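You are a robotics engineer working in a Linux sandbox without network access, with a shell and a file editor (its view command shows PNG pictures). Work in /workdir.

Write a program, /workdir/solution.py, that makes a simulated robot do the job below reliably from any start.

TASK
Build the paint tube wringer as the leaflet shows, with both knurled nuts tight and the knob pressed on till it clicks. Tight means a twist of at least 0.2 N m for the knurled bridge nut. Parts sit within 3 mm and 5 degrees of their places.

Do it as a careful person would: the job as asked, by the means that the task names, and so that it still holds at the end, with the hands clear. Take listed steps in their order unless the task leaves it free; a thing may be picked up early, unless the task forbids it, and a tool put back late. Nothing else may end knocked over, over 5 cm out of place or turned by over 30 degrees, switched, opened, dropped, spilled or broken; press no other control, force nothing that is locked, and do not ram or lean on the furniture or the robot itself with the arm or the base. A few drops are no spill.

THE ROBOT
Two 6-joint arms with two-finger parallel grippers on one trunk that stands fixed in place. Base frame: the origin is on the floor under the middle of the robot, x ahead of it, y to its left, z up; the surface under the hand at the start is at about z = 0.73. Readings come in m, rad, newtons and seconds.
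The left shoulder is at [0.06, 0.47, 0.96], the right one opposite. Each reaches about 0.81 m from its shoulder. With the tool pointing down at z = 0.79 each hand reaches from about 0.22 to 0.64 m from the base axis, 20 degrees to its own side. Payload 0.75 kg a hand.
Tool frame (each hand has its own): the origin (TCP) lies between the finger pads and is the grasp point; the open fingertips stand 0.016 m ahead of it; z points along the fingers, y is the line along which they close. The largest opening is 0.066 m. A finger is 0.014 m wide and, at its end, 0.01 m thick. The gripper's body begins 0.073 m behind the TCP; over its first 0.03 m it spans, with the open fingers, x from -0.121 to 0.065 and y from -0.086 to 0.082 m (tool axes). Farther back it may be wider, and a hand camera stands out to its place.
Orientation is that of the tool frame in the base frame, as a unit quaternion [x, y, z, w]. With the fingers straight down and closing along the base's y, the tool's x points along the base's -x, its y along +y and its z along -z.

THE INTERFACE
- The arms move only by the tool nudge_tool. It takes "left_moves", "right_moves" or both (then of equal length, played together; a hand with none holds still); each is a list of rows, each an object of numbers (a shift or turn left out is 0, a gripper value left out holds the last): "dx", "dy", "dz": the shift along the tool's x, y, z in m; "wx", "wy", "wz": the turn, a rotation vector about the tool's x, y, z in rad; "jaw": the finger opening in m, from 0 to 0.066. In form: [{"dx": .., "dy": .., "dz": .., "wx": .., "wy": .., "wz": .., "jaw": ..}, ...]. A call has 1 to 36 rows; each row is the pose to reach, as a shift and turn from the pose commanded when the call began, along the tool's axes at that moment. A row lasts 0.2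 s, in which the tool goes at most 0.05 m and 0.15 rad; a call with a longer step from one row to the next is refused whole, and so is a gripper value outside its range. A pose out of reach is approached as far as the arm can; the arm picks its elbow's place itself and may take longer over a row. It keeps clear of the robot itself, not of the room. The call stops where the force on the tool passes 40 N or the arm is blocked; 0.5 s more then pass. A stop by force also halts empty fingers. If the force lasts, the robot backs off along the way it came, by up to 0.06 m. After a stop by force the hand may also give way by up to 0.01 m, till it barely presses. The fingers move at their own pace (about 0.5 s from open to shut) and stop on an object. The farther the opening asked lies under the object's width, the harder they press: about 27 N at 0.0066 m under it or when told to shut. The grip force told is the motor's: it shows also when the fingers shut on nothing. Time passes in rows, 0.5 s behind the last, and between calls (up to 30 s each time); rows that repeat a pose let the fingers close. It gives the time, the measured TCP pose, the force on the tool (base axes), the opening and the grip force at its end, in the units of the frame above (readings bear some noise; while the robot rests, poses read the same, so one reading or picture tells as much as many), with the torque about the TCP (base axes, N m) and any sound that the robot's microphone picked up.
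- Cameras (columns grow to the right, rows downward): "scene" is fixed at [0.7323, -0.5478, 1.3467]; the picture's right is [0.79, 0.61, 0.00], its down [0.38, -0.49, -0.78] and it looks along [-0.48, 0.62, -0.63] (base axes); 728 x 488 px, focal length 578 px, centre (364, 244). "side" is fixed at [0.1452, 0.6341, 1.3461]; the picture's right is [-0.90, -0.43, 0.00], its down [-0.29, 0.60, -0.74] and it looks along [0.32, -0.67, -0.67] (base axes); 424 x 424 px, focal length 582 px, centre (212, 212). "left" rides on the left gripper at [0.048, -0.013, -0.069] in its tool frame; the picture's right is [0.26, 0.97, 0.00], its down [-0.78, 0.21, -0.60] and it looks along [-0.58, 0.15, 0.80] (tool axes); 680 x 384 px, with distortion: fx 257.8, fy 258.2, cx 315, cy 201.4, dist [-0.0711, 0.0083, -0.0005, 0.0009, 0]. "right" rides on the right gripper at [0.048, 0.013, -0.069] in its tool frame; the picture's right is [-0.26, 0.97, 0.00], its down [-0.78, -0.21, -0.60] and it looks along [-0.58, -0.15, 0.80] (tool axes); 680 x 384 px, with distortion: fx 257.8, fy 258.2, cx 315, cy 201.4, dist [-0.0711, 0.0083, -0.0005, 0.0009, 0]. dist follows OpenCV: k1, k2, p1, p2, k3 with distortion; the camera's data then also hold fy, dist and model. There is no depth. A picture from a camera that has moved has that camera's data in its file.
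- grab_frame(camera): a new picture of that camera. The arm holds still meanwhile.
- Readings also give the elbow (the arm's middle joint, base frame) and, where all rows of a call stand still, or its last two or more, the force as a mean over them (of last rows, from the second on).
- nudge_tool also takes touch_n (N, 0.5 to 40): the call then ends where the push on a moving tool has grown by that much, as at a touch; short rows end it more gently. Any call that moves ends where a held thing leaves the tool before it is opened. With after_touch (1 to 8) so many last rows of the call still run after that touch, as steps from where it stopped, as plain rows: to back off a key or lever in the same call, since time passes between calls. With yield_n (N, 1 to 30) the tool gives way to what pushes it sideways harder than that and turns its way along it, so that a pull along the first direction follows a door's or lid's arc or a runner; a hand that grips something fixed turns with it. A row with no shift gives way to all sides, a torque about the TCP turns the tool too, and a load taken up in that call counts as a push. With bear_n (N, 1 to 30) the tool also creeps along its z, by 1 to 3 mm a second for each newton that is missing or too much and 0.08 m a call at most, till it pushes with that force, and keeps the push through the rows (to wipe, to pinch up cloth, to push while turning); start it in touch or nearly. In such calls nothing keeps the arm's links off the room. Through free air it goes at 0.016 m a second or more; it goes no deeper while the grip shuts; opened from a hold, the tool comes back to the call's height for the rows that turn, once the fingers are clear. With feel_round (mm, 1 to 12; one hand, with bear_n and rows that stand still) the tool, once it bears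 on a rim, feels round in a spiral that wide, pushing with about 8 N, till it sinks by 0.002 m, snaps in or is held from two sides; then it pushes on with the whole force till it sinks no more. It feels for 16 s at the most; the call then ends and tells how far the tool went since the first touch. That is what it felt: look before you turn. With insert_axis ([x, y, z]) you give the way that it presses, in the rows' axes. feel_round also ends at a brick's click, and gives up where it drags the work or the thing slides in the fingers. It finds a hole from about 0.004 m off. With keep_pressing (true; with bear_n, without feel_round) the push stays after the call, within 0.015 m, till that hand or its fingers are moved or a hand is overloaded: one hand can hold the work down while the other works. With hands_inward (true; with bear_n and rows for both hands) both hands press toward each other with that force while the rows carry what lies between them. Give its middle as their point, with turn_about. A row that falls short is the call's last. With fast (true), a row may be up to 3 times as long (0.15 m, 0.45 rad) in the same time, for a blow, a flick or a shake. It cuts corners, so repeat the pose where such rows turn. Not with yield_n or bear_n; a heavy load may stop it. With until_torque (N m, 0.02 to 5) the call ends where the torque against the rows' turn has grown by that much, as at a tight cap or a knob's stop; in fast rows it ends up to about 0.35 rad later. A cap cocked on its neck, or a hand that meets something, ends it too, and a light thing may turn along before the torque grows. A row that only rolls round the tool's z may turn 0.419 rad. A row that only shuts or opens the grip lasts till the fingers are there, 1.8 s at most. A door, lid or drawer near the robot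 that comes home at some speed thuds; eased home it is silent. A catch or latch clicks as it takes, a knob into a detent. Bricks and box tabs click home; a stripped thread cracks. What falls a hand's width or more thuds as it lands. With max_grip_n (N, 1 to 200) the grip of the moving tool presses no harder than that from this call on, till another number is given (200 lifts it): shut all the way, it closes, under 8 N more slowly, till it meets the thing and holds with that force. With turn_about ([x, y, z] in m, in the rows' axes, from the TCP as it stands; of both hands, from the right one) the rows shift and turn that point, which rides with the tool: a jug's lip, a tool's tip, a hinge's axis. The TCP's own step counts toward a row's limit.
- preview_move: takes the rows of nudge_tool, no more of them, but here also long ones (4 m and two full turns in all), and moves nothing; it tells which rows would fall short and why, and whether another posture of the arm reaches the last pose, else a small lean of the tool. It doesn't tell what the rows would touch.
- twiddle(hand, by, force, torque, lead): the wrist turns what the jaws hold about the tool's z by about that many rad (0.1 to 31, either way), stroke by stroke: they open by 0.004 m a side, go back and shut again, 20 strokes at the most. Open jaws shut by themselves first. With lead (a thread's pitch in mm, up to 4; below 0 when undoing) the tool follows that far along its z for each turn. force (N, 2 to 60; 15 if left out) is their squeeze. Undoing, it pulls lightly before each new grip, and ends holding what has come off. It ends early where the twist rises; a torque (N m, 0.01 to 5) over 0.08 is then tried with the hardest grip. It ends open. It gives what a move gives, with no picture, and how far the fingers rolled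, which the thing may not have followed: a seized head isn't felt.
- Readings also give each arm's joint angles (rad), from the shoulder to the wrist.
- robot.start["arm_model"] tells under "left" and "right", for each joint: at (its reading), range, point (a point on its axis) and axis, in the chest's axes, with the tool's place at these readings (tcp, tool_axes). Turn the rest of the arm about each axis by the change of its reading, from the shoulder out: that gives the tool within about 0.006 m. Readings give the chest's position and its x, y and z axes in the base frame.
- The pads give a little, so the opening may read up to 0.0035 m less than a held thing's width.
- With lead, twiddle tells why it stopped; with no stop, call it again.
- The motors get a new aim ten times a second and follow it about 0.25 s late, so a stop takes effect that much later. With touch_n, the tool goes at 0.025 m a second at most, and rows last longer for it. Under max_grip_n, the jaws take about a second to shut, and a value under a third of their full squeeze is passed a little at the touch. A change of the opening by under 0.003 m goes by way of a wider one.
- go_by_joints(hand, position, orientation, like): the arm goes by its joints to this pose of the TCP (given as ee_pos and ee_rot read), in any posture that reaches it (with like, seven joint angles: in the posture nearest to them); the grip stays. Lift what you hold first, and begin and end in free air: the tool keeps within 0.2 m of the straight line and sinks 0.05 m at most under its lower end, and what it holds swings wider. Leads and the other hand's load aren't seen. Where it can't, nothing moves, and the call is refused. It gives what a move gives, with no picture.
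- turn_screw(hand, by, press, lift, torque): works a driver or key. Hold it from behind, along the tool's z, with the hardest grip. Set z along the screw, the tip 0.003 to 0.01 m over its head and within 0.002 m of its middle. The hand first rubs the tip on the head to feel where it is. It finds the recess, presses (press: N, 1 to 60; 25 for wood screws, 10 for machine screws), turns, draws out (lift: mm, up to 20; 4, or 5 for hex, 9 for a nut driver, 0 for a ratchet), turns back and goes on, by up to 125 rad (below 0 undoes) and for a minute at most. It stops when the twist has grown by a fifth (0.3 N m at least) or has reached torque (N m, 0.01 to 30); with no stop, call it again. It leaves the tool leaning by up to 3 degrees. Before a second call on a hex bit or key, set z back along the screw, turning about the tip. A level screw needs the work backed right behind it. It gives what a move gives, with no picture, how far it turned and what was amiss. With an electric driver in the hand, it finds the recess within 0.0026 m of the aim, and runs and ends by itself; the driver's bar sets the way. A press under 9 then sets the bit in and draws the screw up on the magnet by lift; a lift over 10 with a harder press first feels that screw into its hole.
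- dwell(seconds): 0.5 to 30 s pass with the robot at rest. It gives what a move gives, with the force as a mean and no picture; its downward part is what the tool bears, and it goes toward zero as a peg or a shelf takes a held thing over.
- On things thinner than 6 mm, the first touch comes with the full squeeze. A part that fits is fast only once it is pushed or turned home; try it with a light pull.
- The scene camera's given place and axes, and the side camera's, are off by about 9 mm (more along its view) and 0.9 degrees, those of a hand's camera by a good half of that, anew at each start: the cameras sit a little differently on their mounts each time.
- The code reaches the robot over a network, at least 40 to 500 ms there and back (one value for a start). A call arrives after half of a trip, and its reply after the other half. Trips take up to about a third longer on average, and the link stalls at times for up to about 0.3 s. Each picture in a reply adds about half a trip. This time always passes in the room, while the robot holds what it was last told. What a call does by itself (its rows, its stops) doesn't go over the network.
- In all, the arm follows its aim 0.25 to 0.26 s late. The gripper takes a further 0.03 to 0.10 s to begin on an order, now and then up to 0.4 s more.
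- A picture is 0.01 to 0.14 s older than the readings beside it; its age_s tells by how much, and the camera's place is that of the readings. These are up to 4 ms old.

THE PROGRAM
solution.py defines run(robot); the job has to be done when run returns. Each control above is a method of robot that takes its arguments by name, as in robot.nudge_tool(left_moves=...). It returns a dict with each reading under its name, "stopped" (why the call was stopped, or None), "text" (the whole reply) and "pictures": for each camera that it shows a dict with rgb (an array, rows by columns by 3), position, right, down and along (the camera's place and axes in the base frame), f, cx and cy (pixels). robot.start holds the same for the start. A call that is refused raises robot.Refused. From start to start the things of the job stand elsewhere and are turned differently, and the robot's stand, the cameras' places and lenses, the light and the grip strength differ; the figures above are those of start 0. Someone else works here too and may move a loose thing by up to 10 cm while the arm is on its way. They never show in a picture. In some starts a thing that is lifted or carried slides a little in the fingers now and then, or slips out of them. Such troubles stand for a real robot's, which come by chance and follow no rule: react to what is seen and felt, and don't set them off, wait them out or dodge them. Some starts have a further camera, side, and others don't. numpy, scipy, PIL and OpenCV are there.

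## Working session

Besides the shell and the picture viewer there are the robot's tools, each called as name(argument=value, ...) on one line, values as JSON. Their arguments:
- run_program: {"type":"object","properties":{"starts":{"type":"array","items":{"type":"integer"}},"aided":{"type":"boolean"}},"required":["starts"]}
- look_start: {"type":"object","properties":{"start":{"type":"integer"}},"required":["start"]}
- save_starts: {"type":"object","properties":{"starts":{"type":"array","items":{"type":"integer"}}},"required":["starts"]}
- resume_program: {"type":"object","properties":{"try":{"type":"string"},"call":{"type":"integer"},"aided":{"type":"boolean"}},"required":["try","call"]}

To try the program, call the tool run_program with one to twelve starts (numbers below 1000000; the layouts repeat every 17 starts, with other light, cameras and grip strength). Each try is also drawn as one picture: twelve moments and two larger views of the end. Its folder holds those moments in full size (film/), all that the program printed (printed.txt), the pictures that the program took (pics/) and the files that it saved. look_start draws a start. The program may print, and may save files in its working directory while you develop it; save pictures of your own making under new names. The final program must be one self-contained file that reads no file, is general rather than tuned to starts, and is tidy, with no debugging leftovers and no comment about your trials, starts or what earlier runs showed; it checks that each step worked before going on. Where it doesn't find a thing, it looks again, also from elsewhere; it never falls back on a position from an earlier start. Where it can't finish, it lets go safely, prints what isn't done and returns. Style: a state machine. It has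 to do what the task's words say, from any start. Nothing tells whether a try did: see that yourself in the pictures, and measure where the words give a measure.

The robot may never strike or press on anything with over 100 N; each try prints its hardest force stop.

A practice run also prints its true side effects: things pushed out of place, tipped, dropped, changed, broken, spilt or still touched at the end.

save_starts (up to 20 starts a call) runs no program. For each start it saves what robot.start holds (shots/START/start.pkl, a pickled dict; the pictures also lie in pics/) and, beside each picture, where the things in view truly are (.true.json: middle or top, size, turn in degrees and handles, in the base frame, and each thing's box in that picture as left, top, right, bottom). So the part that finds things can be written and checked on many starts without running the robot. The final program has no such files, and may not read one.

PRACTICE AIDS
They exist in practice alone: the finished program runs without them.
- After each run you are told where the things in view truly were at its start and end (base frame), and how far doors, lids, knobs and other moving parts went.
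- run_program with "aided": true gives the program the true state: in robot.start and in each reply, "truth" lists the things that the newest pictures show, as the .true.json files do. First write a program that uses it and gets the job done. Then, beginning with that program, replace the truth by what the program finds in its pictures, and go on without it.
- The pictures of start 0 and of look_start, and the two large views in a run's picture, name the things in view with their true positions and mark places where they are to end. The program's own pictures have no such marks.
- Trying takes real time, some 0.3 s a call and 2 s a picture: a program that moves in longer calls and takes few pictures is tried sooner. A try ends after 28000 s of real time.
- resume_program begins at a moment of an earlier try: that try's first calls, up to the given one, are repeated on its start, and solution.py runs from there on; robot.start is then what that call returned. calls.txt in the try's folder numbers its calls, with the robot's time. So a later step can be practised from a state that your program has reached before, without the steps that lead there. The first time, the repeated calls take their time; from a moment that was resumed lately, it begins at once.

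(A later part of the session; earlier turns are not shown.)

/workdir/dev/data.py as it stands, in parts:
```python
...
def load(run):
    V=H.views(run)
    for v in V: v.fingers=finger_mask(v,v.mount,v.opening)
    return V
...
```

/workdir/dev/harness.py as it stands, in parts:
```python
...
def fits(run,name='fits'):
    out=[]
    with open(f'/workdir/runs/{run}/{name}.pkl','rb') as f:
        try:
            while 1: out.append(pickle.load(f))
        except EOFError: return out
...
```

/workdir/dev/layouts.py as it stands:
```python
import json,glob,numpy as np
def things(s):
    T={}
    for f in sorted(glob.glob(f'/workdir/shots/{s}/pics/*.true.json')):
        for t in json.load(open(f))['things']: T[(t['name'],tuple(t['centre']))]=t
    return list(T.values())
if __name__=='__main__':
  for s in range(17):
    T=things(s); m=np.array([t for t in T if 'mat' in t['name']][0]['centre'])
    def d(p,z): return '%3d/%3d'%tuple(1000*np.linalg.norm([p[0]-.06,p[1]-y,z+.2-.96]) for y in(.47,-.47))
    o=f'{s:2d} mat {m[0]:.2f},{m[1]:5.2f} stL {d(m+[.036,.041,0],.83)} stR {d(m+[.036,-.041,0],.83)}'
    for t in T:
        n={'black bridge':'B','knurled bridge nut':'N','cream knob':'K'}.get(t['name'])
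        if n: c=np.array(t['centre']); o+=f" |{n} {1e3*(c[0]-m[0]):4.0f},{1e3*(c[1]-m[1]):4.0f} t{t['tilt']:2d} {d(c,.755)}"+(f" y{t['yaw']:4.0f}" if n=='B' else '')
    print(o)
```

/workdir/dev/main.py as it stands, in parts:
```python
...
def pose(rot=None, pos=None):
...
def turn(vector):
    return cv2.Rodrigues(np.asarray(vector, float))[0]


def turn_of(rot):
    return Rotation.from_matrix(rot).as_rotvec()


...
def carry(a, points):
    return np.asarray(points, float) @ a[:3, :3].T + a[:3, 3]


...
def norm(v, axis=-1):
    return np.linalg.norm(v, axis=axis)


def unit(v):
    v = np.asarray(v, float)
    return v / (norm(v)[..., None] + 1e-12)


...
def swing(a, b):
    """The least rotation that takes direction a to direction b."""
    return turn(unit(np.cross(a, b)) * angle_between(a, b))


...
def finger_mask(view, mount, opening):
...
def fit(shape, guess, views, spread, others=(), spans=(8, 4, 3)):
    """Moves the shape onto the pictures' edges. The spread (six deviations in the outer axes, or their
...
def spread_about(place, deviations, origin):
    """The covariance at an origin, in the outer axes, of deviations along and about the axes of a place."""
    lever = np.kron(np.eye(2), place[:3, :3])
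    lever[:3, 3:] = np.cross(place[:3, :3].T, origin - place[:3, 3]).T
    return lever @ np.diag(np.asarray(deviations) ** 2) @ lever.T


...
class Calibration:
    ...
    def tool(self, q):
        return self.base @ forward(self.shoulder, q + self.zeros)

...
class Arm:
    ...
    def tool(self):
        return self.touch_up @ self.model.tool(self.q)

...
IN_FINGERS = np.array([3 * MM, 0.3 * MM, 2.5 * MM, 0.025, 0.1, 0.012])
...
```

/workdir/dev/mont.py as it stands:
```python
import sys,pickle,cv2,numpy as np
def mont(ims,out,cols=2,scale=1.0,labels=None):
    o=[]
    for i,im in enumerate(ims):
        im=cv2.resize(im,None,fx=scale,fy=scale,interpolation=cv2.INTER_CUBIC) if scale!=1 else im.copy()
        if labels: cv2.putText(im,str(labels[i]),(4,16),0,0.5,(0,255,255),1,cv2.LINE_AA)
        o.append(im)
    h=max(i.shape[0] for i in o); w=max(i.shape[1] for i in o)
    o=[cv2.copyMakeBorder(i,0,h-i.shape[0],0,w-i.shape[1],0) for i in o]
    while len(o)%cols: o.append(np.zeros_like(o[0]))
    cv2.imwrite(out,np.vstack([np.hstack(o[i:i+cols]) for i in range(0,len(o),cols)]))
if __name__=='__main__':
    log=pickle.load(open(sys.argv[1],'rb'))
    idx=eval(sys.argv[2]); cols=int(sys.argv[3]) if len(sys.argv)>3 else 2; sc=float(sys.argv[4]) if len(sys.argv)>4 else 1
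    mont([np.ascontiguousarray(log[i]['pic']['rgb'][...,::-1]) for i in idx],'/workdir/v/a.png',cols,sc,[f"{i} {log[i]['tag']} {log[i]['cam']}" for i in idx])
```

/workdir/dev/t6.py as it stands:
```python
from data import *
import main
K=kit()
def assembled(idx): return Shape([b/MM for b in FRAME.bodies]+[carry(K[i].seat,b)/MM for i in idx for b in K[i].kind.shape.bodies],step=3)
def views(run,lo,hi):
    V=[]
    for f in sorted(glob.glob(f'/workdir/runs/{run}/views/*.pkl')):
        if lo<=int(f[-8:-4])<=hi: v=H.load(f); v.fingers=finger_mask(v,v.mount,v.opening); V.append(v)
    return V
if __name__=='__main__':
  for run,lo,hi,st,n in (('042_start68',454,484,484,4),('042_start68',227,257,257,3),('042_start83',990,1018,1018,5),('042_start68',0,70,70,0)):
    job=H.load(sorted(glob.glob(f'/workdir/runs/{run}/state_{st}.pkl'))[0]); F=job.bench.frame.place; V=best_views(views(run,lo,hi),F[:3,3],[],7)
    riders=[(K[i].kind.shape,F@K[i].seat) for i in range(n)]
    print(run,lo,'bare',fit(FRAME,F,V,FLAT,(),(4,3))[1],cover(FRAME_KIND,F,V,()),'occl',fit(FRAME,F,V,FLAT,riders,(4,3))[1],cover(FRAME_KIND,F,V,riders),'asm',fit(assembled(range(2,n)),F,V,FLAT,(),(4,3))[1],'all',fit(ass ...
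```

```bash
cd /workdir/dev && cat harness.py data.py t7.py t8.py fm.py ch.py
```

```text
"""dev only: logs views, counts calls, pickles state"""
import pickle, sys, os, time, copy, numpy as np
np.set_printoptions(precision=1,suppress=True,linewidth=190)
import main
class Proxy:
    def __init__(s,robot): s._r=robot; s.start=robot.start; s.Refused=robot.Refused; s.n=0; s.truth=robot.start.get('truth'); s.f=open('replies.txt','a'); s.clock=0
    def __getattr__(s,k):
        if k.startswith('__'): raise AttributeError(k)
        def f(**kw):
            r=getattr(s._r,k)(**kw)
            s.n+=1
            if r.get('truth'): s.truth=r['truth']
            s.clock=r.get('clock',s.clock)
            sides=[x for x in('left','right') if x+'_moves' in kw or kw.get('hand')==x] or ['left','right']
            t=[l for l in r['text'].splitlines() if not l.startswith(('chest','left_elbow','right_elbow','truth','left_ee_rot','right_ee_rot')+tuple(x+'_' for x in('left','right') if x not in sides))]
            print(s.n,k,{a:(b if not a.endswith('moves') else len(b)) for a,b in kw.items()},' | '.join(t),file=s.f,flush=True)
            odd=[l for l in t if not l.startswith(('left_','right_','clock','taken','left joints','right joints'))]
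            if odd: main.LOG('!!',*odd)
            return r
        return f
def consts():
    d={}
    for k,v in vars(main).items():
        if isinstance(v,(main.Shape,main.Kind)): d[id(v)]=k
    return d
class P(pickle.Pickler):
    def persistent_id(s,o): return 'robot' if isinstance(o,Proxy) else s.c.get(id(o))
def dump(o,name):
    with open(name,'wb') as f: p=P(f); p.c=consts(); p.dump(o)
def load(name,robot=None):
    class U(pickle.Unpickler):
        def persistent_load(s,i): return robot if i=='robot' else getattr(main,i)
    with open(name,'rb') as f: return U(f).load()
def log_views(main):
    look=main.Arm.look
    def f(self,*a,**k):
        v=look(self,*a,**k); v.side=self.side; v.call=self.robot.n; v.opening=self.opening; v.truth=self.robot.truth; v.mount=self.model.mount
        w=copy.copy(v); w.__dict__.pop('soft',None); w.fingers=None
        os.makedirs('views',exist_ok=True); dump(w,f'views/{v.call:04d}.pkl')
        if not v.located: main.LOG('(unlocated)')
        return v
    main.Arm.look=f
    send=main.Arm._send
    def h(self,commands,**k):
        r=send(self,commands,**k)
        with open('moves.pkl','ab') as f: pickle.dump(dict(n=self.robot.n,side=self.side,ok=r,cmd=np.array([main.backward(self.shoulder,c) for c in commands]),q=self.q,force=self.force,torque=self.torque,aim=self.aim,ways=self.ways,lag=self.friction.state.copy(),shoulder=self.shoulder,clock=self.robot.clock),f)
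        return r
    main.Arm._send=h
    fit=main.fit
    def g(shape,guess,views,*a,**k):
        r=fit(shape,guess,views,*a,**k)
        if len(views)==1 and hasattr(views[0],'call'):
            with open('fits.pkl','ab') as f: pickle.dump((views[0].call,consts().get(id(shape)),guess,r[0],r[1],views[0].place),f)
        return r
    main.fit=g
def fits(run,name='fits'):
    out=[]
    with open(f'/workdir/runs/{run}/{name}.pkl','rb') as f:
        try:
            while 1: out.append(pickle.load(f))
        except EOFError: return out
def views(run):
    import glob
    return [load(f) for f in sorted(glob.glob(f'/workdir/runs/{run}/views/*.pkl'))]
def fmt(x):
    if isinstance(x,np.ndarray):
        if x.shape==(4,4):
            return f'<{x[0,3]*1e3:.1f},{x[1,3]*1e3:.1f},{x[2,3]*1e3:.1f} y{np.degrees(main.yaw_of(x)):.0f} t{np.degrees(np.arccos(min(1,abs(x[2,2])))):.0f}>'
        if x.shape==(6,): return '['+' '.join(f'{v*1e3:.1f}' for v in x[:3])+'|'+' '.join(f'{v:.1f}' for v in np.degrees(x[3:]))+']'
        return '['+' '.join(f'{v:.3g}' for v in x.ravel())+']'
    if isinstance(x,(float,np.floating)): return f'{x:.3g}'
    return str(x)
def wrap(robot,n=0,echo=False):
    robot=Proxy(robot); robot.n=n; log_views(main); f=open('log.txt','a')
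    def LOG(*a):
        line=f'{robot.n} '+' '.join(map(fmt,a)); print(line,file=f,flush=True)
        if echo: print(line)
    main.LOG=LOG
    return robot
def save(robot,o,tag=''): dump(o,f'state_{robot.n}.pkl'); main.LOG('== state',robot.n,tag,f't={robot.clock}')
def resume(robot,run,n,echo=False):
    robot=wrap(robot,n,echo); return robot,load(f'/workdir/runs/{run}/state_{n}.pkl',robot)
def resume_at(robot,run,state,n):
    """job of a nearby state, arm bookkeeping as it was after call n"""
    robot=wrap(robot,n); job=load(f'/workdir/runs/{run}/state_{state}.pkl',robot)
    for a in job.bench.arms:
        m=[m for m in fits(run,'moves') if m['n']<=n and m['side']==a.side][-1]
        a.note(robot.start); a.command=main.forward(a.shoulder,m['cmd'][-1]); a.aim=m['aim']; a.ways=m['ways']; a.friction.state=m['lag']
    return robot,job
import sys; sys.path.insert(0,'/workdir/dev')
from exp import *
from mont import mont
import layouts,glob
def load(run):
    V=H.views(run)
    for v in V: v.fingers=finger_mask(v,v.mount,v.opening)
    return V
def true_things(s):
    T=layouts.things(s%17); m=np.array([t for t in T if 'mat' in t['name']][0]['centre']); m[2]=0.738
    return [(t['name'],np.array(t['centre'])-m,t) for t in T]
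def overlay(v,items,size=(340,260),zoom=None,centre=None,draw=True,gamma=0.7):
    sh,pl=items[0]; px=v.project(carry(pl,sh.corners)); c=(px.min(0)+px.max(0))/2 if centre is None else v.project(np.array(centre))
    z=zoom or min(6,0.85*min(np.array(size)/(px.max(0)-px.min(0))))
    M=np.array([[z,0,size[0]/2-z*c[0]],[0,z,size[1]/2-z*c[1]]])
    im=cv2.warpAffine((255*(v.rgb[...,::-1]/255)**gamma).astype(np.uint8),M,size,flags=cv2.INTER_CUBIC)
    for k,(sh,pl) in enumerate(items if draw else []):
        P,T,o=sh.edges(pl,v,items[:k]+items[k+1:])
        for p,oo in zip(v.project(P)@M[:,:2].T+M[:,2],o): cv2.circle(im,tuple((p*8).round().astype(int)),6,(255,255,0) if oo else (0,255,0),-1,cv2.LINE_AA,3)
    return im
def refine(build,P,groups,free,iters=6,spread=None,span=4):
    """groups: [[pose, views, others]]; refines the named params together with the poses"""
    P=dict(P)
    for it in range(iters):
        sh=build(**P); V0=sh.corners
        # barycentric weights of samples
        W=np.zeros((len(sh.points),len(V0)))
        for i,(p,t) in enumerate(zip(sh.points,sh.tangents)):
            on=np.nonzero(norm(np.cross(V0-p,t))<2e-7)[0]; s=(V0[on]-p)@t
            if (s<0).any() and (s>0).any():
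                a=on[s<0][s[s<0].argmax()]; b=on[s>0][s[s>0].argmin()]; sa,sb=s[s<0].max(),s[s>0].min(); W[i,a]=sb/(sb-sa); W[i,b]=-sa/(sb-sa)
        hole=W.sum(1)==0; D=[]
        for k in free:
            s2=build(**{**P,k:P[k]+0.01}); d=W@(s2.corners-V0)/0.01
            if hole.any(): d[hole]=(s2.points[-hole.sum():]-sh.points[hole])/0.01
            D.append(d)
        D=np.array(D); N=np.eye(len(free))/1.5**2; g=np.zeros(len(free)); sc=[]
        for G in groups:
            sp=G[3] if len(G)>3 else spread
            G[0],s=fit(sh,G[0],G[1],sp,G[2],spans=(span,3)); sc.append(s); pl=G[0]; A=[];b=[];w=[]
            for v in G[1]:
                pts,tan,_=sh.edges(pl,v,G[2])
                if not len(pts): continue
                idx=np.array([norm(sh.points-p).argmin() for p in carry(inverse(pl),pts)])
                px,ac,off,st=edge_peaks(v,pts,tan,span)
                sl=np.stack([((v.project(pts+1e-5*e)-px)*ac).sum(1) for e in np.eye(3)],1)/1e-5
                width=1.6 if it<iters//2 else 0.9
                be=st*np.exp(-(off/width)**2/2); be/=be.sum(1,keepdims=True)+0.15
                A.append(np.c_[np.einsum('kij,ij->ik',D[:,idx]@pl[:3,:3].T,sl),sl,np.cross(pts-pl[:3,3],sl)]); b.append((be*off).sum(1)); w.append(be.sum(1))
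            A,b,w=map(np.concatenate,(A,b,w)); n=len(free); Hh=A.T@(A*w[:,None]); gg=A.T@b
            Hp=Hh[n:,n:]+np.diag(1/np.array(sp)**2); K=Hh[:n,n:]@np.linalg.inv(Hp)
            N+=Hh[:n,:n]-K@Hh[n:,:n]; g+=gg[:n]-K@gg[n:]
        d=np.linalg.solve(N,g)
        for k,x in zip(free,d): P[k]=round(P[k]+1.3*x,3)
    print('scores',np.array(sc)); print({k:(round(float(P[k]),2),round(float(s),2)) for k,s in zip(free,np.sqrt(np.diag(np.linalg.inv(N))))})
    return P
from t6 import *
import os,re
names=[p.name for p in K]
SH={n:assembled(range(n)) for n in range(7)}; SB={n:assembled(range(2,n)) for n in range(7)}
out={}
for r in sorted(glob.glob('/workdir/runs/042_*')):
    run=r.split('/')[-1]; F=H.fits(run); n=0; rows=[]; state=''
    for l in open(r+'/log.txt'):
        w=l.split()
        if len(w)<3: continue
        if w[1]=='==':
            state=w[4]; k=[i for i,x in enumerate(names) if x in l]; n=k[0] if k else n
        if w[1]=='frame' and n>=2 and len(rows)<70:
            c=int(w[0]); f=f'{r}/views/{c:04d}.pkl'
            if not os.path.exists(f): continue
            v=H.load(f); v.fingers=finger_mask(v,v.mount,v.opening); fs=[f for f in F if f[0]==c and f[1]=='FRAME']; v.place=fs[0][5]; g=fs[0][2]
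            old=max(fs,key=lambda f:f[4]); ld=[f for f in F if f[0]==c and f[1]!='FRAME']
            load=[(getattr(main,ld[0][1]),max(ld,key=lambda f:f[4])[3])] if ld else []
            sp=np.diag(main.FLAT**2)+spread_about(v.place,CAMERA_DOUBT/(6 if v.located else 1),g[:3,3])
            a=best_of(fit(SH[n],g,[v],sp,load,s) for s in ((5,3),(14,9,5,3)))
            b=best_of(fit(SB[n],g,[v],sp,load+[(K[i].kind.shape,g@K[i].seat) for i in range(2)],s) for s in ((5,3),(14,9,5,3)))
            t=K[n].seat[:3,3]+K[n].way_in*K[n].entry
            rows.append((c,n,old[4],a[1],b[1],*carry(old[3],t)[:2],*carry(a[0],t)[:2],*carry(b[0],t)[:2]))
    R=np.array(rows); out[run]=R
    for n in (2,3,4,5):
        Q=R[R[:,1]==n]
        if len(Q)>1: print(run[9:],n,len(Q),'min score',*[f'{Q[:,k].min():.2f}' for k in (2,3,4)],'median step',*[f'{np.median(norm(np.diff(Q[:,k:k+2],axis=0)))*1e3:.2f}' for k in (5,7,9)],'max diff to old',*[f'{norm(Q[:,k:k+2]-Q[:,5:7]).max()*1e3:.1f}' for k in (7,9)],flush=True)
np.set_printoptions(precision=2); Q=out['042_start83']; print(Q[Q[:,1]==5]*([1]*5+[1e3]*6))
from t6 import *
import os,re
names=[p.name for p in K]
for r in sorted(glob.glob('/workdir/runs/04[12]_*')):
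    run=r.split('/')[-1]; F=H.fits(run); n=0
    for l in open(r+'/log.txt'):
        w=l.split()
        if len(w)<3: continue
        if w[1]=='==':
            k=[i for i,x in enumerate(names) if x in l]; n=k[0] if k else n
        if w[1]=='frame':
            c=int(w[0]); f=f'{r}/views/{c:04d}.pkl'; fs=[f for f in F if f[0]==c and f[1]=='FRAME']
            best=max(fs,key=lambda f:f[4]); d=lambda f:norm((f[3]-fs[0][2])[:3,3])*1e3
            if not os.path.exists(f) or (len(fs)<3 and max(map(d,fs))<1.5): continue
            v=H.load(f); v.fingers=finger_mask(v,v.mount,v.opening); v.place=fs[0][5]; g=fs[0][2]
            ld=[f for f in F if f[0]==c and f[1]!='FRAME' and 'nut' not in l]
            oth=[(getattr(main,ld[0][1]),max(ld,key=lambda f:f[4])[3])] if ld else []
            oth+=[(K[i].kind.shape,g@K[i].seat) for i in range(n)]
            N=[len(FRAME.edges(f[3],v,oth)[0]) for f in fs]; m=[(f[4]-.25)*k for f,k in zip(fs,N)]; j=int(np.argmax(m)); b=[f is best for f in fs].index(True)
            if d(best)>1.5 or d(fs[j])>1.5 or N[0]<50: print(run[2],run[9:],c,n,*[f'{t}: d{d(fs[i]):.1f} s{fs[i][4]:.2f} N{N[i]}' for t,i in (('narrow',0),('mean',b),('sum',j))],'<<<'*int(norm((best[3]-fs[j][3])[:3,3])>1e-3))
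# frame movements per run: big corrections and the sum per state
import sys,glob,re,numpy as np
for f in sorted(glob.glob(f'/workdir/runs/{sys.argv[1]}/log.txt')):
    o=''; tot=np.zeros(3); name='look'
    for l in list(open(f))+['0 == state 0 end end']:
        w=l.split()
        if len(w)<2: continue
        if w[1]=='frame':
            g=[float(x) for x in re.search(r'\[(.*)\]',l).group(1).replace('|',' ').split()]; tot+=[g[0],g[1],g[5]]
        if w[1]=='==':
            if np.abs(tot).max()>0.9: o+=f' {name}({tot[0]:.1f},{tot[1]:.1f},{tot[2]:.1f}°)'
            tot[:]=0; name=w[4][:5]+'-'+w[5][:5]
    print(f.split('/')[3][9:],o)
# replays the in-hand chain (pick -> first threading check) with another method; offset when seated should be small
from data import *
import main,os,re
def chains(word,shape):
    for r in sorted(glob.glob('/workdir/runs/04[1-9]_*'))+sorted(glob.glob('/workdir/runs/039_start*')):
        run=r.split('/')[-1]
        if not os.path.exists(r+'/fits.pkl') or not os.path.exists(r+'/log.txt'): continue
        F=H.fits(run); cur=None; wig=0
        for l in open(r+'/log.txt'):
            w=l.split()
            if len(w)<2: continue
            if w[1]=='at': cur=[] if word in l else None; wig=0
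            if w[1]=='wiggle': wig+=1
            if cur is None: continue
            if w[1]=='load': cur.append(int(w[0]))
            if w[1]=='threaded':
                off=np.array([float(x) for x in re.search(r'\[(.*)\]',l).group(1).split()]); V=[]
                for c in cur:
                    f=f'{r}/views/{c:04d}.pkl'
                    if not os.path.exists(f): break
                    v=H.load(f); v.fingers=finger_mask(v,v.mount,v.opening); fs=[f for f in F if f[0]==c and f[1]==shape]
                    V.append((v,v.place@inverse(fs[0][5])@fs[0][2],v.place@inverse(fs[0][5])@max(fs,key=lambda f:f[4])[3]))
                else: yield run,V,off,wig
                cur=None
SNUG=np.array([.3*MM,.3*MM,.3*MM,.02,.012,.012])
def new(sh,held,v,gain=1.12):
    g=v.tool@held; sp=spread_about(v.tool,SNUG,g[:3,3]); sp[2,2]+=(2.5*MM)**2
    a=fit(sh,g,[v],sp,(),(12,6,3)); b=fit(sh,g,[v],spread_about(v.tool,IN_FINGERS,g[:3,3]),(),(12,6,3))
    k=b[1]>gain*a[1]; return inverse(v.tool)@(b if k else a)[0],f'{a[1]:.2f}/{b[1]:.2f}'+'*'*int(k)
def test(word,shape,sh):
    for run,V,off,wig in chains(word,shape):
        held=h0=inverse(V[0][0].tool)@V[0][1]; o=[]
        for v,g,p in V: held,t=new(sh,held,v); o.append(t)
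        f=lambda h:off+((v.tool@h)-p)[:3,3]*1e3
        print(run[2],run[9:],'w',wig,'old',off,'pick',f(h0),'new',f(held),round(np.degrees(angle_between(held[:3,2],h0[:3,2]))),*o)
if __name__=='__main__':
    def build(r,rt,zb,zc,zt,h): return Shape([rod((r,zb),(r,zc),(rt,zt),sides=32), rod((6.5,0),(6.5,4),sides=16)],[(ring(h,zt,12),EZ),(ring(3.2,0,12),-EZ)],step=1.5)
    test('nut','NUT',build(13.35,12.85,4.1,13.4,14,3.1))
    for w,s in (('knob','KNOB'),('bridge','BRIDGE'),('steel','STEEL')): print(w); test(w,s,getattr(main,s))
```

```bash
cd /workdir/dev && time timeout 550 python3 t7.py 2>&1 | cut -c1-150 | head -60
```

```text
68 2 3 min score 0.61 0.61 0.61 median step 0.17 0.17 0.17 max diff to old 0.1 0.0
68 3 10 min score 0.51 0.53 0.53 median step 0.19 0.17 0.17 max diff to old 0.7 0.7
68 4 12 min score 0.56 0.54 0.51 median step 0.23 0.31 0.29 max diff to old 0.5 0.5
68 5 4 min score 0.58 0.58 0.58 median step 0.55 0.68 0.65 max diff to old 0.5 0.5
69 2 3 min score 0.68 0.68 0.68 median step 0.28 0.29 0.32 max diff to old 0.1 0.1
69 3 13 min score 0.47 0.54 0.54 median step 0.29 0.24 0.24 max diff to old 1.1 1.1
69 4 18 min score 0.52 0.51 0.54 median step 0.29 0.26 0.29 max diff to old 0.8 0.8
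69 5 4 min score 0.55 0.54 0.55 median step 0.76 0.67 0.68 max diff to old 0.3 0.2
71 2 3 min score 0.44 0.43 0.43 median step 0.41 0.46 0.46 max diff to old 0.7 0.7
71 3 17 min score 0.59 0.57 0.57 median step 0.15 0.29 0.29 max diff to old 0.6 0.6
71 4 14 min score 0.53 0.54 0.57 median step 0.22 0.23 0.24 max diff to old 0.6 0.6
71 5 4 min score 0.56 0.57 0.57 median step 0.31 0.50 0.42 max diff to old 0.3 0.1
72 2 3 min score 0.74 0.74 0.74 median step 0.52 0.52 0.52 max diff to old 0.0 0.0
72 3 23 min score 0.54 0.54 0.54 median step 0.21 0.12 0.12 max diff to old 0.7 0.7
72 4 16 min score 0.50 0.46 0.47 median step 0.45 0.32 0.32 max diff to old 0.8 0.9
72 5 4 min score 0.58 0.59 0.60 median step 0.71 0.81 0.75 max diff to old 0.3 0.2
74 2 3 min score 0.71 0.71 0.71 median step 0.25 0.26 0.25 max diff to old 0.0 0.0
74 3 13 min score 0.48 0.50 0.50 median step 0.27 0.23 0.24 max diff to old 0.4 0.4
74 4 19 min score 0.54 0.49 0.51 median step 0.70 0.78 0.75 max diff to old 1.1 1.2
74 5 4 min score 0.56 0.55 0.56 median step 1.38 0.37 0.71 max diff to old 0.8 0.9
76 2 7 min score 0.47 0.46 0.46 median step 2.47 0.48 0.43 max diff to old 6.0 6.0
76 3 63 min score 0.56 0.53 0.53 median step 0.14 0.11 0.11 max diff to old 0.7 0.7
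78 2 3 min score 0.52 0.51 0.52 median step 0.25 0.24 0.25 max diff to old 0.1 0.0
78 3 12 min score 0.42 0.36 0.36 median step 4.96 6.16 6.16 max diff to old 4.4 4.4
83 2 3 min score 0.65 0.65 0.65 median step 0.18 0.14 0.14 max diff to old 0.1 0.1
83 3 22 min score 0.39 0.39 0.39 median step 0.16 0.57 0.57 max diff to old 3.0 3.0
83 4 13 min score 0.49 0.53 0.47 median step 0.49 0.67 0.39 max diff to old 0.9 1.0
83 5 17 min score 0.51 0.50 0.52 median step 0.69 0.63 0.90 max diff to old 1.1 1.5
84 2 3 min score 0.48 0.48 0.48 median step 0.29 0.25 0.25 max diff to old 0.1 0.1
84 3 11 min score 0.54 0.56 0.56 median step 0.14 0.10 0.10 max diff to old 0.5 0.5
84 4 12 min score 0.51 0.54 0.55 median step 0.57 0.22 0.27 max diff to old 1.0 1.0
84 5 4 min score 0.57 0.59 0.59 median step 0.95 0.95 0.86 max diff to old 0.2 0.4
[[ 867.      5.      0.71    0.68    0.7    30.05  -66.06   30.13  -66.2    30.05  -66.05]
 [ 870.      5.      0.55    0.56    0.55   30.45  -67.21   31.02  -67.24   31.01  -67.18]
 [ 882.      5.      0.52    0.5     0.52   30.39  -67.44   30.28  -67.67   30.32  -67.73]
 [ 884.      5.      0.53    0.56    0.55   29.53  -66.88   30.62  -66.83   31.01  -66.54]
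 [ 898.      5.      0.55    0.53    0.53   30.45  -67.52   30.47  -67.75   30.5   -67.71]
 [ 900.      5.      0.55    0.55    0.56   30.26  -66.78   30.57  -67.27   30.94  -66.9 ]
 [ 920.      5.      0.55    0.54    0.55   30.48  -67.5    30.53  -67.47   30.58  -67.49]
 [ 922.      5.      0.53    0.56    0.55   30.48  -66.81   31.11  -66.82   31.03  -66.85]
 [ 945.      5.      0.54    0.53    0.54   30.66  -67.08   30.75  -67.23   30.68  -67.24]
 [ 947.      5.      0.53    0.55    0.55   30.24  -66.96   31.15  -66.66   31.3   -66.51]
 [ 961.      5.      0.53    0.52    0.52   30.3   -67.27   30.31  -67.36   30.3   -67.38]
 [ 963.      5.      0.53    0.53    0.54   30.22  -66.88   30.53  -66.85   30.83  -66.5 ]
 [ 979.      5.      0.55    0.53    0.54   30.62  -67.17   30.74  -67.24   30.88  -67.12]
 [1031.      5.      0.76    0.7     0.75   29.92  -67.11   30.09  -66.62   29.85  -67.44]
 [1034.      5.      0.6     0.55    0.56   29.51  -66.41   29.76  -66.84   29.7   -66.96]
 [1052.      5.      0.51    0.51    0.52   29.45  -66.39   30.3   -66.82   30.34  -66.82]
 [1058.      5.      0.74    0.66    0.67   30.13  -66.69   30.17  -66.9    30.22  -66.92]]
real	1m55.501s
user	1m48.778s
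sys	0m2.201s
```

```bash
cd /workdir && grep -n -E "== state|TROUBLE|!!| frame " runs/042_start83/log.txt | sed -n 12,60p | cut -c1-150; cat dev/ov.py
```

```text
171:202 frame [-0.1 0.0 -0.2|0.0 -0.0 -0.2] 0.648
173:206 frame [-0.1 0.0 -0.1|0.0 -0.0 0.2] 0.723
175:206 == state 206 start_nut left nut t=400.2
182:219 frame [-0.7 0.2 0.0|0.0 -0.0 -0.7] 0.474
202:233 frame [-2.4 -0.7 -0.0|-0.0 -0.0 0.6] 0.71
204:234 == state 234 run_nut_down left nut t=446.3
219:259 frame [2.2 1.7 0.0|-0.0 0.0 0.7] 0.568
233:288 frame [0.0 -0.0 -0.1|0.0 0.0 0.2] 0.627
245:315 frame [0.2 -0.1 -0.1|0.0 0.0 -0.0] 0.634
256:341 frame [0.1 0.1 -0.1|0.0 0.0 0.1] 0.638
266:358 frame [-0.1 -0.0 -0.0|0.0 0.0 0.0] 0.637
282:377 frame [0.0 0.0 -0.1|0.0 0.0 0.0] 0.641
298:396 frame [-0.1 0.0 -0.1|0.0 0.0 0.1] 0.628
314:415 frame [-0.0 0.1 -0.0|0.0 0.0 -0.0] 0.646
330:434 frame [0.0 -0.0 -0.1|0.0 0.0 0.1] 0.641
335:442 frame [-1.6 -2.1 -0.0|-0.0 0.0 -1.3] 0.72
337:442 == state 442 tighten_nut left nut t=782.5
349:458 frame [-0.8 3.7 0.0|0.0 -0.0 -3.0] 0.5
365:477 frame [0.6 -0.8 0.1|-0.0 -0.0 0.8] 0.4
378:493 frame [-0.0 4.1 0.1|-0.0 -0.0 -1.0] 0.387
379:493 TROUBLE the frame is not where it was
380:493 == state 493 recover left nut t=842.4
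386:524 found frame <0.5,1.9,-0.0 y1 t0> 0.294
394:524 == state 524 start_nut left nut t=926.8
395:527 frame [-0.1 0.4 -0.1|0.0 0.0 -0.1] 0.533
402:536 == state 536 run_nut_down left nut t=957.9
407:540 frame [0.6 0.2 0.1|-0.0 -0.0 0.8] 0.615
409:540 == state 540 tighten_nut left nut t=961.5
423:558 frame [-0.6 -0.2 0.0|-0.0 0.0 -0.2] 0.626
442:579 frame [0.0 0.1 0.0|-0.0 0.0 -0.0] 0.625
455:595 frame [-0.0 -0.0 0.1|-0.0 0.0 -0.0] 0.633
468:611 frame [0.0 -0.1 0.0|-0.0 0.0 -0.0] 0.621
470:615 frame [0.1 -0.2 -0.0|0.0 -0.0 0.1] 0.682
472:615 == state 615 start_nut right nut t=1050.6
479:628 frame [0.4 0.4 -0.0|0.0 -0.0 -0.1] 0.649
499:642 frame [0.3 -0.1 -0.0|0.0 -0.1 0.1] 0.633
501:643 == state 643 run_nut_down right nut t=1094.1
512:661 frame [0.4 -0.4 -0.0|0.0 0.0 -0.3] 0.769
523:683 frame [0.8 -0.6 0.0|0.0 0.0 0.4] 0.77
534:705 frame [0.8 -0.6 0.0|0.0 0.0 0.8] 0.772
545:727 frame [1.0 -0.8 0.0|0.0 0.0 1.1] 0.783
567:752 frame [0.4 -0.3 0.0|0.0 0.0 0.5] 0.762
592:780 frame [0.1 -0.2 -0.0|0.0 0.0 -0.0] 0.759
608:799 frame [-0.3 -0.3 0.0|-0.0 0.0 1.5] 0.491
610:799 == state 799 tighten_nut right nut t=1366.9
625:818 frame [0.1 -0.0 -0.0|-0.0 0.0 -0.1] 0.512
639:835 frame [-0.1 -0.1 -0.0|-0.0 0.0 -0.1] 0.509
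653:852 frame [0.0 -0.1 -0.1|-0.0 0.0 0.0] 0.508
655:856 frame [-0.1 -0.1 0.0|-0.0 0.0 -0.1] 0.58
from data import *
import main
run=sys.argv[1]; calls=eval(sys.argv[2]); zoom=float(sys.argv[3]) if len(sys.argv)>3 else 1; F=H.fits(run); ims=[]
for c in calls:
    v=H.load(f'/workdir/runs/{run}/views/{c:04d}.pkl'); v.fingers=finger_mask(v,v.mount,v.opening); best={}
    for n,name,g,p,s,place in F:
        if n==c and (name not in best or s>best[name][1]): best[name]=(v.place@inverse(place)@p,s)
    items=[(getattr(main,k),p) for k,(p,s) in best.items()]; items.sort(key=lambda i:i[0] is FRAME)
    if not items: ims.append(np.ascontiguousarray(v.rgb[...,::-1])); continue
    cen=None if zoom>1 else v.place[:3,3]+v.place[:3,:3]@v.rays(np.array([340.,192]))*.1
    im=overlay(v,items,(680,384),zoom=zoom,centre=cen); cv2.putText(im,f'{c} '+' '.join(f'{k[:3]} {s:.2f}' for k,(p,s) in best.items()),(4,14),0,.5,(0,255,255)); ims.append(im)
mont(ims,'/workdir/v/a.png',2)
```

```bash
cd /workdir && python3 dev/ov.py 042_start83 "[219,442,458,493]"
```

```text
(no output)
```

View /workdir/v/a.png

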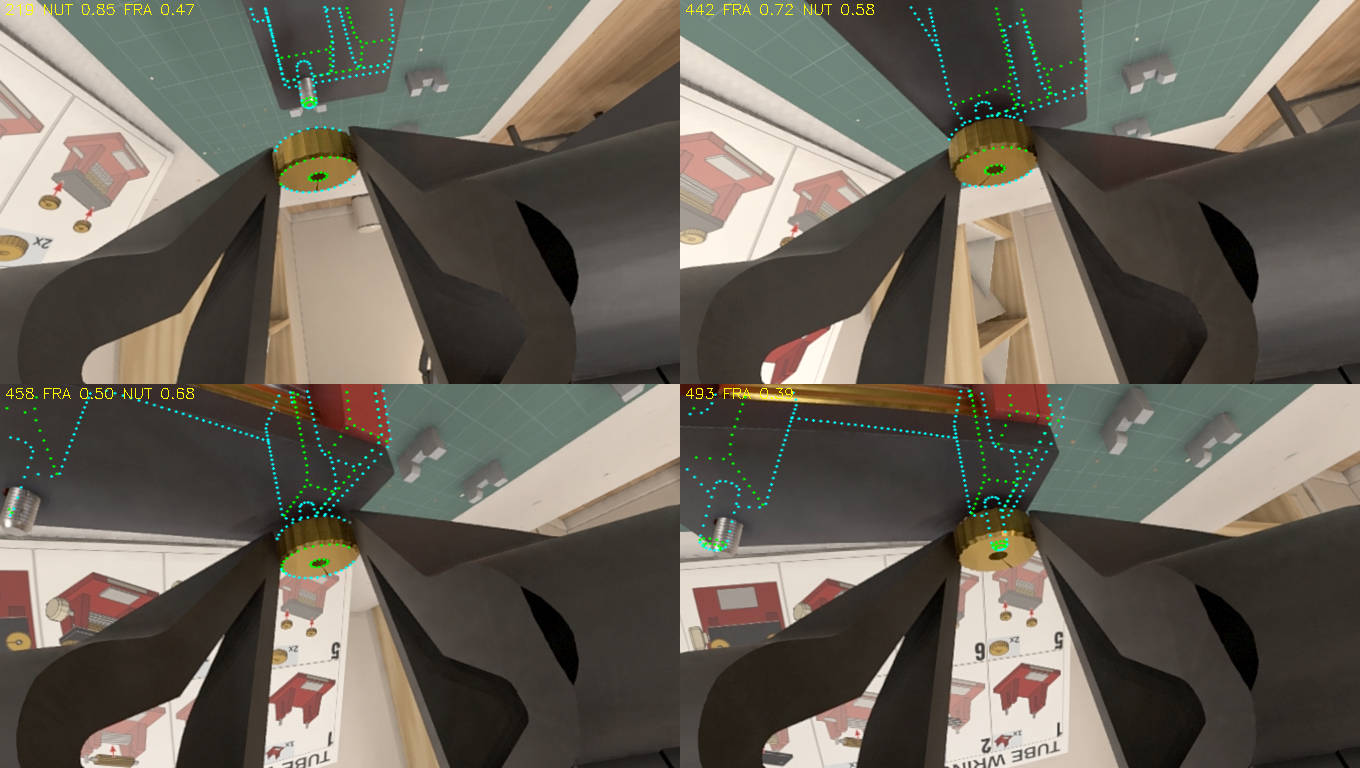

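```bash
cd /workdir/dev && cat > t10.py <<'E'
from data import *
import main,os
N={'steel':'STEEL','brass':'BRASS','bridge':'BRIDGE','left':'NUT','right':'NUT','knob':'KNOB'}
for r in sorted(glob.glob('/workdir/runs/04[1-9]_*'))+sorted(glob.glob('/workdir/runs/039_start*')):
    run=r.split('/')[-1]
    if not os.path.exists(r+'/fits.pkl'): continue
    F=H.fits(run); m=None; pend=None
    for l in open(r+'/log.txt'):
        w=l.split()
        if len(w)<3: continue
        if w[1]=='measure': m=int(w[0])
        if w[1]=='at': pend=N[w[3]]
        if w[1]=='load' and pend:
            c=int(w[0]); nm=pend; pend=None
            if not os.path.exists(f'{r}/views/{c:04d}.pkl'): continue
            v0=H.load(f'{r}/views/{m:04d}.pkl'); v=H.load(f'{r}/views/{c:04d}.pkl'); v.fingers=finger_mask(v,v.mount,v.opening)
            p=[f for f in F if f[0]==m and f[1]==nm][-1][3]; g=[f for f in F if f[0]==c and f[1]==nm][0][2]
            ax=0 if nm=='BRIDGE' else 2
            a0=v0.tool[:3,:3].T@p[:3,ax]; a1=v.tool[:3,:3].T@g[:3,ax]; sk=turn_of(swing(a1,a0))
            if norm(sk)<0.06: continue
            K=getattr(main,nm+'_KIND'); cen=carry(g,K.centre); R=[]
            for s in (0,.5,1,1.3):
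                rot=turn(v.tool[:3,:3]@sk*s); gg=pose(rot@g[:3,:3],cen-rot@g[:3,:3]@K.centre)
                pl,sc=fit(K.shape,gg,[v],spread_about(v.tool,IN_FINGERS,cen),(),(12,6,3)); 
                R.append(f'{np.degrees(turn_of(swing(a1,v.tool[:3,:3].T@pl[:3,ax]))@unit(sk)):.0f}:{sc:.2f}')
            print(run[2],run[9:],c,nm,f'skew {np.degrees(norm(sk)):.0f} about {unit(sk)} open {v.opening*1e3:.1f}',*R)
E
time python3 t10.py
```

```text
1 53 176 BRIDGE skew 10 about [1. 0. 0.] open 45.6 -0:0.54 5:0.66 9:0.74 10:0.75
1 53 195 BRIDGE skew 10 about [ 0.9  0.  -0.3] open 45.8 6:0.51 10:0.60 10:0.61 10:0.61
1 58 211 BRIDGE skew 9 about [-1.  -0.   0.2] open 46.1 -1:0.45 5:0.53 7:0.55 12:0.58Traceback (most recent call last):
  File "/workdir/dev/t10.py", line 16, in <module>
    v0=H.load(f'{r}/views/{m:04d}.pkl'); v=H.load(f'{r}/views/{c:04d}.pkl'); v.fingers=finger_mask(v,v.mount,v.opening)
  File "/workdir/dev/harness.py", line 33, in load
    with open(name,'rb') as f: return U(f).load()
         ~~~~^^^^^^^^^^^
FileNotFoundError: [Errno 2] No such file or directory: '/workdir/runs/041_start58/views/0517.pkl'

real	0m3.781s
user	0m3.419s
sys	0m0.257s
```

```bash
cd /workdir/dev && sed -i "s|if not os.path.exists(f'{r}/views/{c:04d}.pkl'): continue|if not all(os.path.exists(f'{r}/views/{k:04d}.pkl') for k in (c,m)): continue|" t10.py && python3 t10.py; df -h /workdir | tail -1
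```

```text
1 53 176 BRIDGE skew 10 about [1. 0. 0.] open 45.6 -0:0.54 5:0.66 9:0.74 10:0.75
1 53 195 BRIDGE skew 10 about [ 0.9  0.  -0.3] open 45.8 6:0.51 10:0.60 10:0.61 10:0.61
1 58 211 BRIDGE skew 9 about [-1.  -0.   0.2] open 46.1 -1:0.45 5:0.53 7:0.55 12:0.58
1 60 161 BRIDGE skew 10 about [-0.9 -0.   0.5] open 45.9 3:0.49 10:0.71 10:0.72 11:0.72
1 60 190 BRIDGE skew 11 about [ 1. -0.  0.] open 46.1 7:0.68 8:0.75 9:0.76 9:0.75
1 61 173 BRIDGE skew 10 about [-1.   0.   0.2] open 46.0 6:0.46 9:0.56 10:0.57 11:0.56
1 61 225 NUT skew 8 about [-0.9  0.   0.3] open 26.1 2:0.73 4:0.81 7:0.76 9:0.68
1 62 171 BRIDGE skew 10 about [-0.9 -0.   0.4] open 45.9 7:0.76 8:0.80 8:0.79 9:0.77
1 63 200 BRIDGE skew 10 about [-1.  -0.  -0.1] open 45.9 5:0.60 9:0.68 10:0.68 11:0.65
1 64 164 BRIDGE skew 14 about [ 1.  0. -0.] open 45.7 -2:0.55 7:0.64 13:0.76 14:0.75
1 64 229 BRIDGE skew 11 about [ 1.  -0.  -0.3] open 45.8 1:0.38 10:0.50 10:0.50 11:0.50
1 65 173 BRIDGE skew 10 about [ 0.9 -0.   0.5] open 45.6 2:0.52 6:0.63 9:0.64 11:0.60
1 65 461 NUT skew 12 about [ 0.9 -0.  -0.4] open 26.2 1:0.52 7:0.77 10:0.72 14:0.56
2 68 179 BRIDGE skew 9 about [-0.9  0.   0.4] open 45.6 8:0.67 9:0.75 10:0.76 10:0.75
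2 69 168 BRIDGE skew 10 about [ 0.9 -0.   0.5] open 45.9 1:0.48 8:0.67 10:0.73 11:0.72
2 71 168 BRIDGE skew 14 about [1.  0.  0.3] open 45.9 -0:0.32 7:0.41 14:0.51 14:0.52
2 71 223 NUT skew 8 about [-0.9 -0.   0.3] open 26.1 -1:0.82 2:0.73 7:0.50 10:0.45
2 72 175 BRIDGE skew 10 about [-1.   0.  -0.3] open 45.7 1:0.53 8:0.65 10:0.69 12:0.66
2 76 166 BRIDGE skew 11 about [ 0.9 -0.   0.3] open 45.9 2:0.36 8:0.50 10:0.51 10:0.50
2 78 166 BRIDGE skew 10 about [-1.  -0.   0.3] open 45.6 7:0.55 9:0.62 11:0.62 11:0.60
2 78 201 NUT skew 12 about [ 1.  -0.1  0.1] open 27.2 0:0.58 7:0.72 11:0.75 14:0.73
2 84 168 BRIDGE skew 9 about [-1.  0. -0.] open 45.8 0:0.64 6:0.77 8:0.78 9:0.78
2 84 186 BRIDGE skew 11 about [1.  0.  0.2] open 46.2 1:0.47 8:0.60 9:0.62 10:0.59
9 41 245 NUT skew 16 about [-1.  -0.  -0.1] open 27.0 2:0.74 8:0.78 17:0.60 21:0.54
/dev/vda        252G  3.8G   78G   5% /
```

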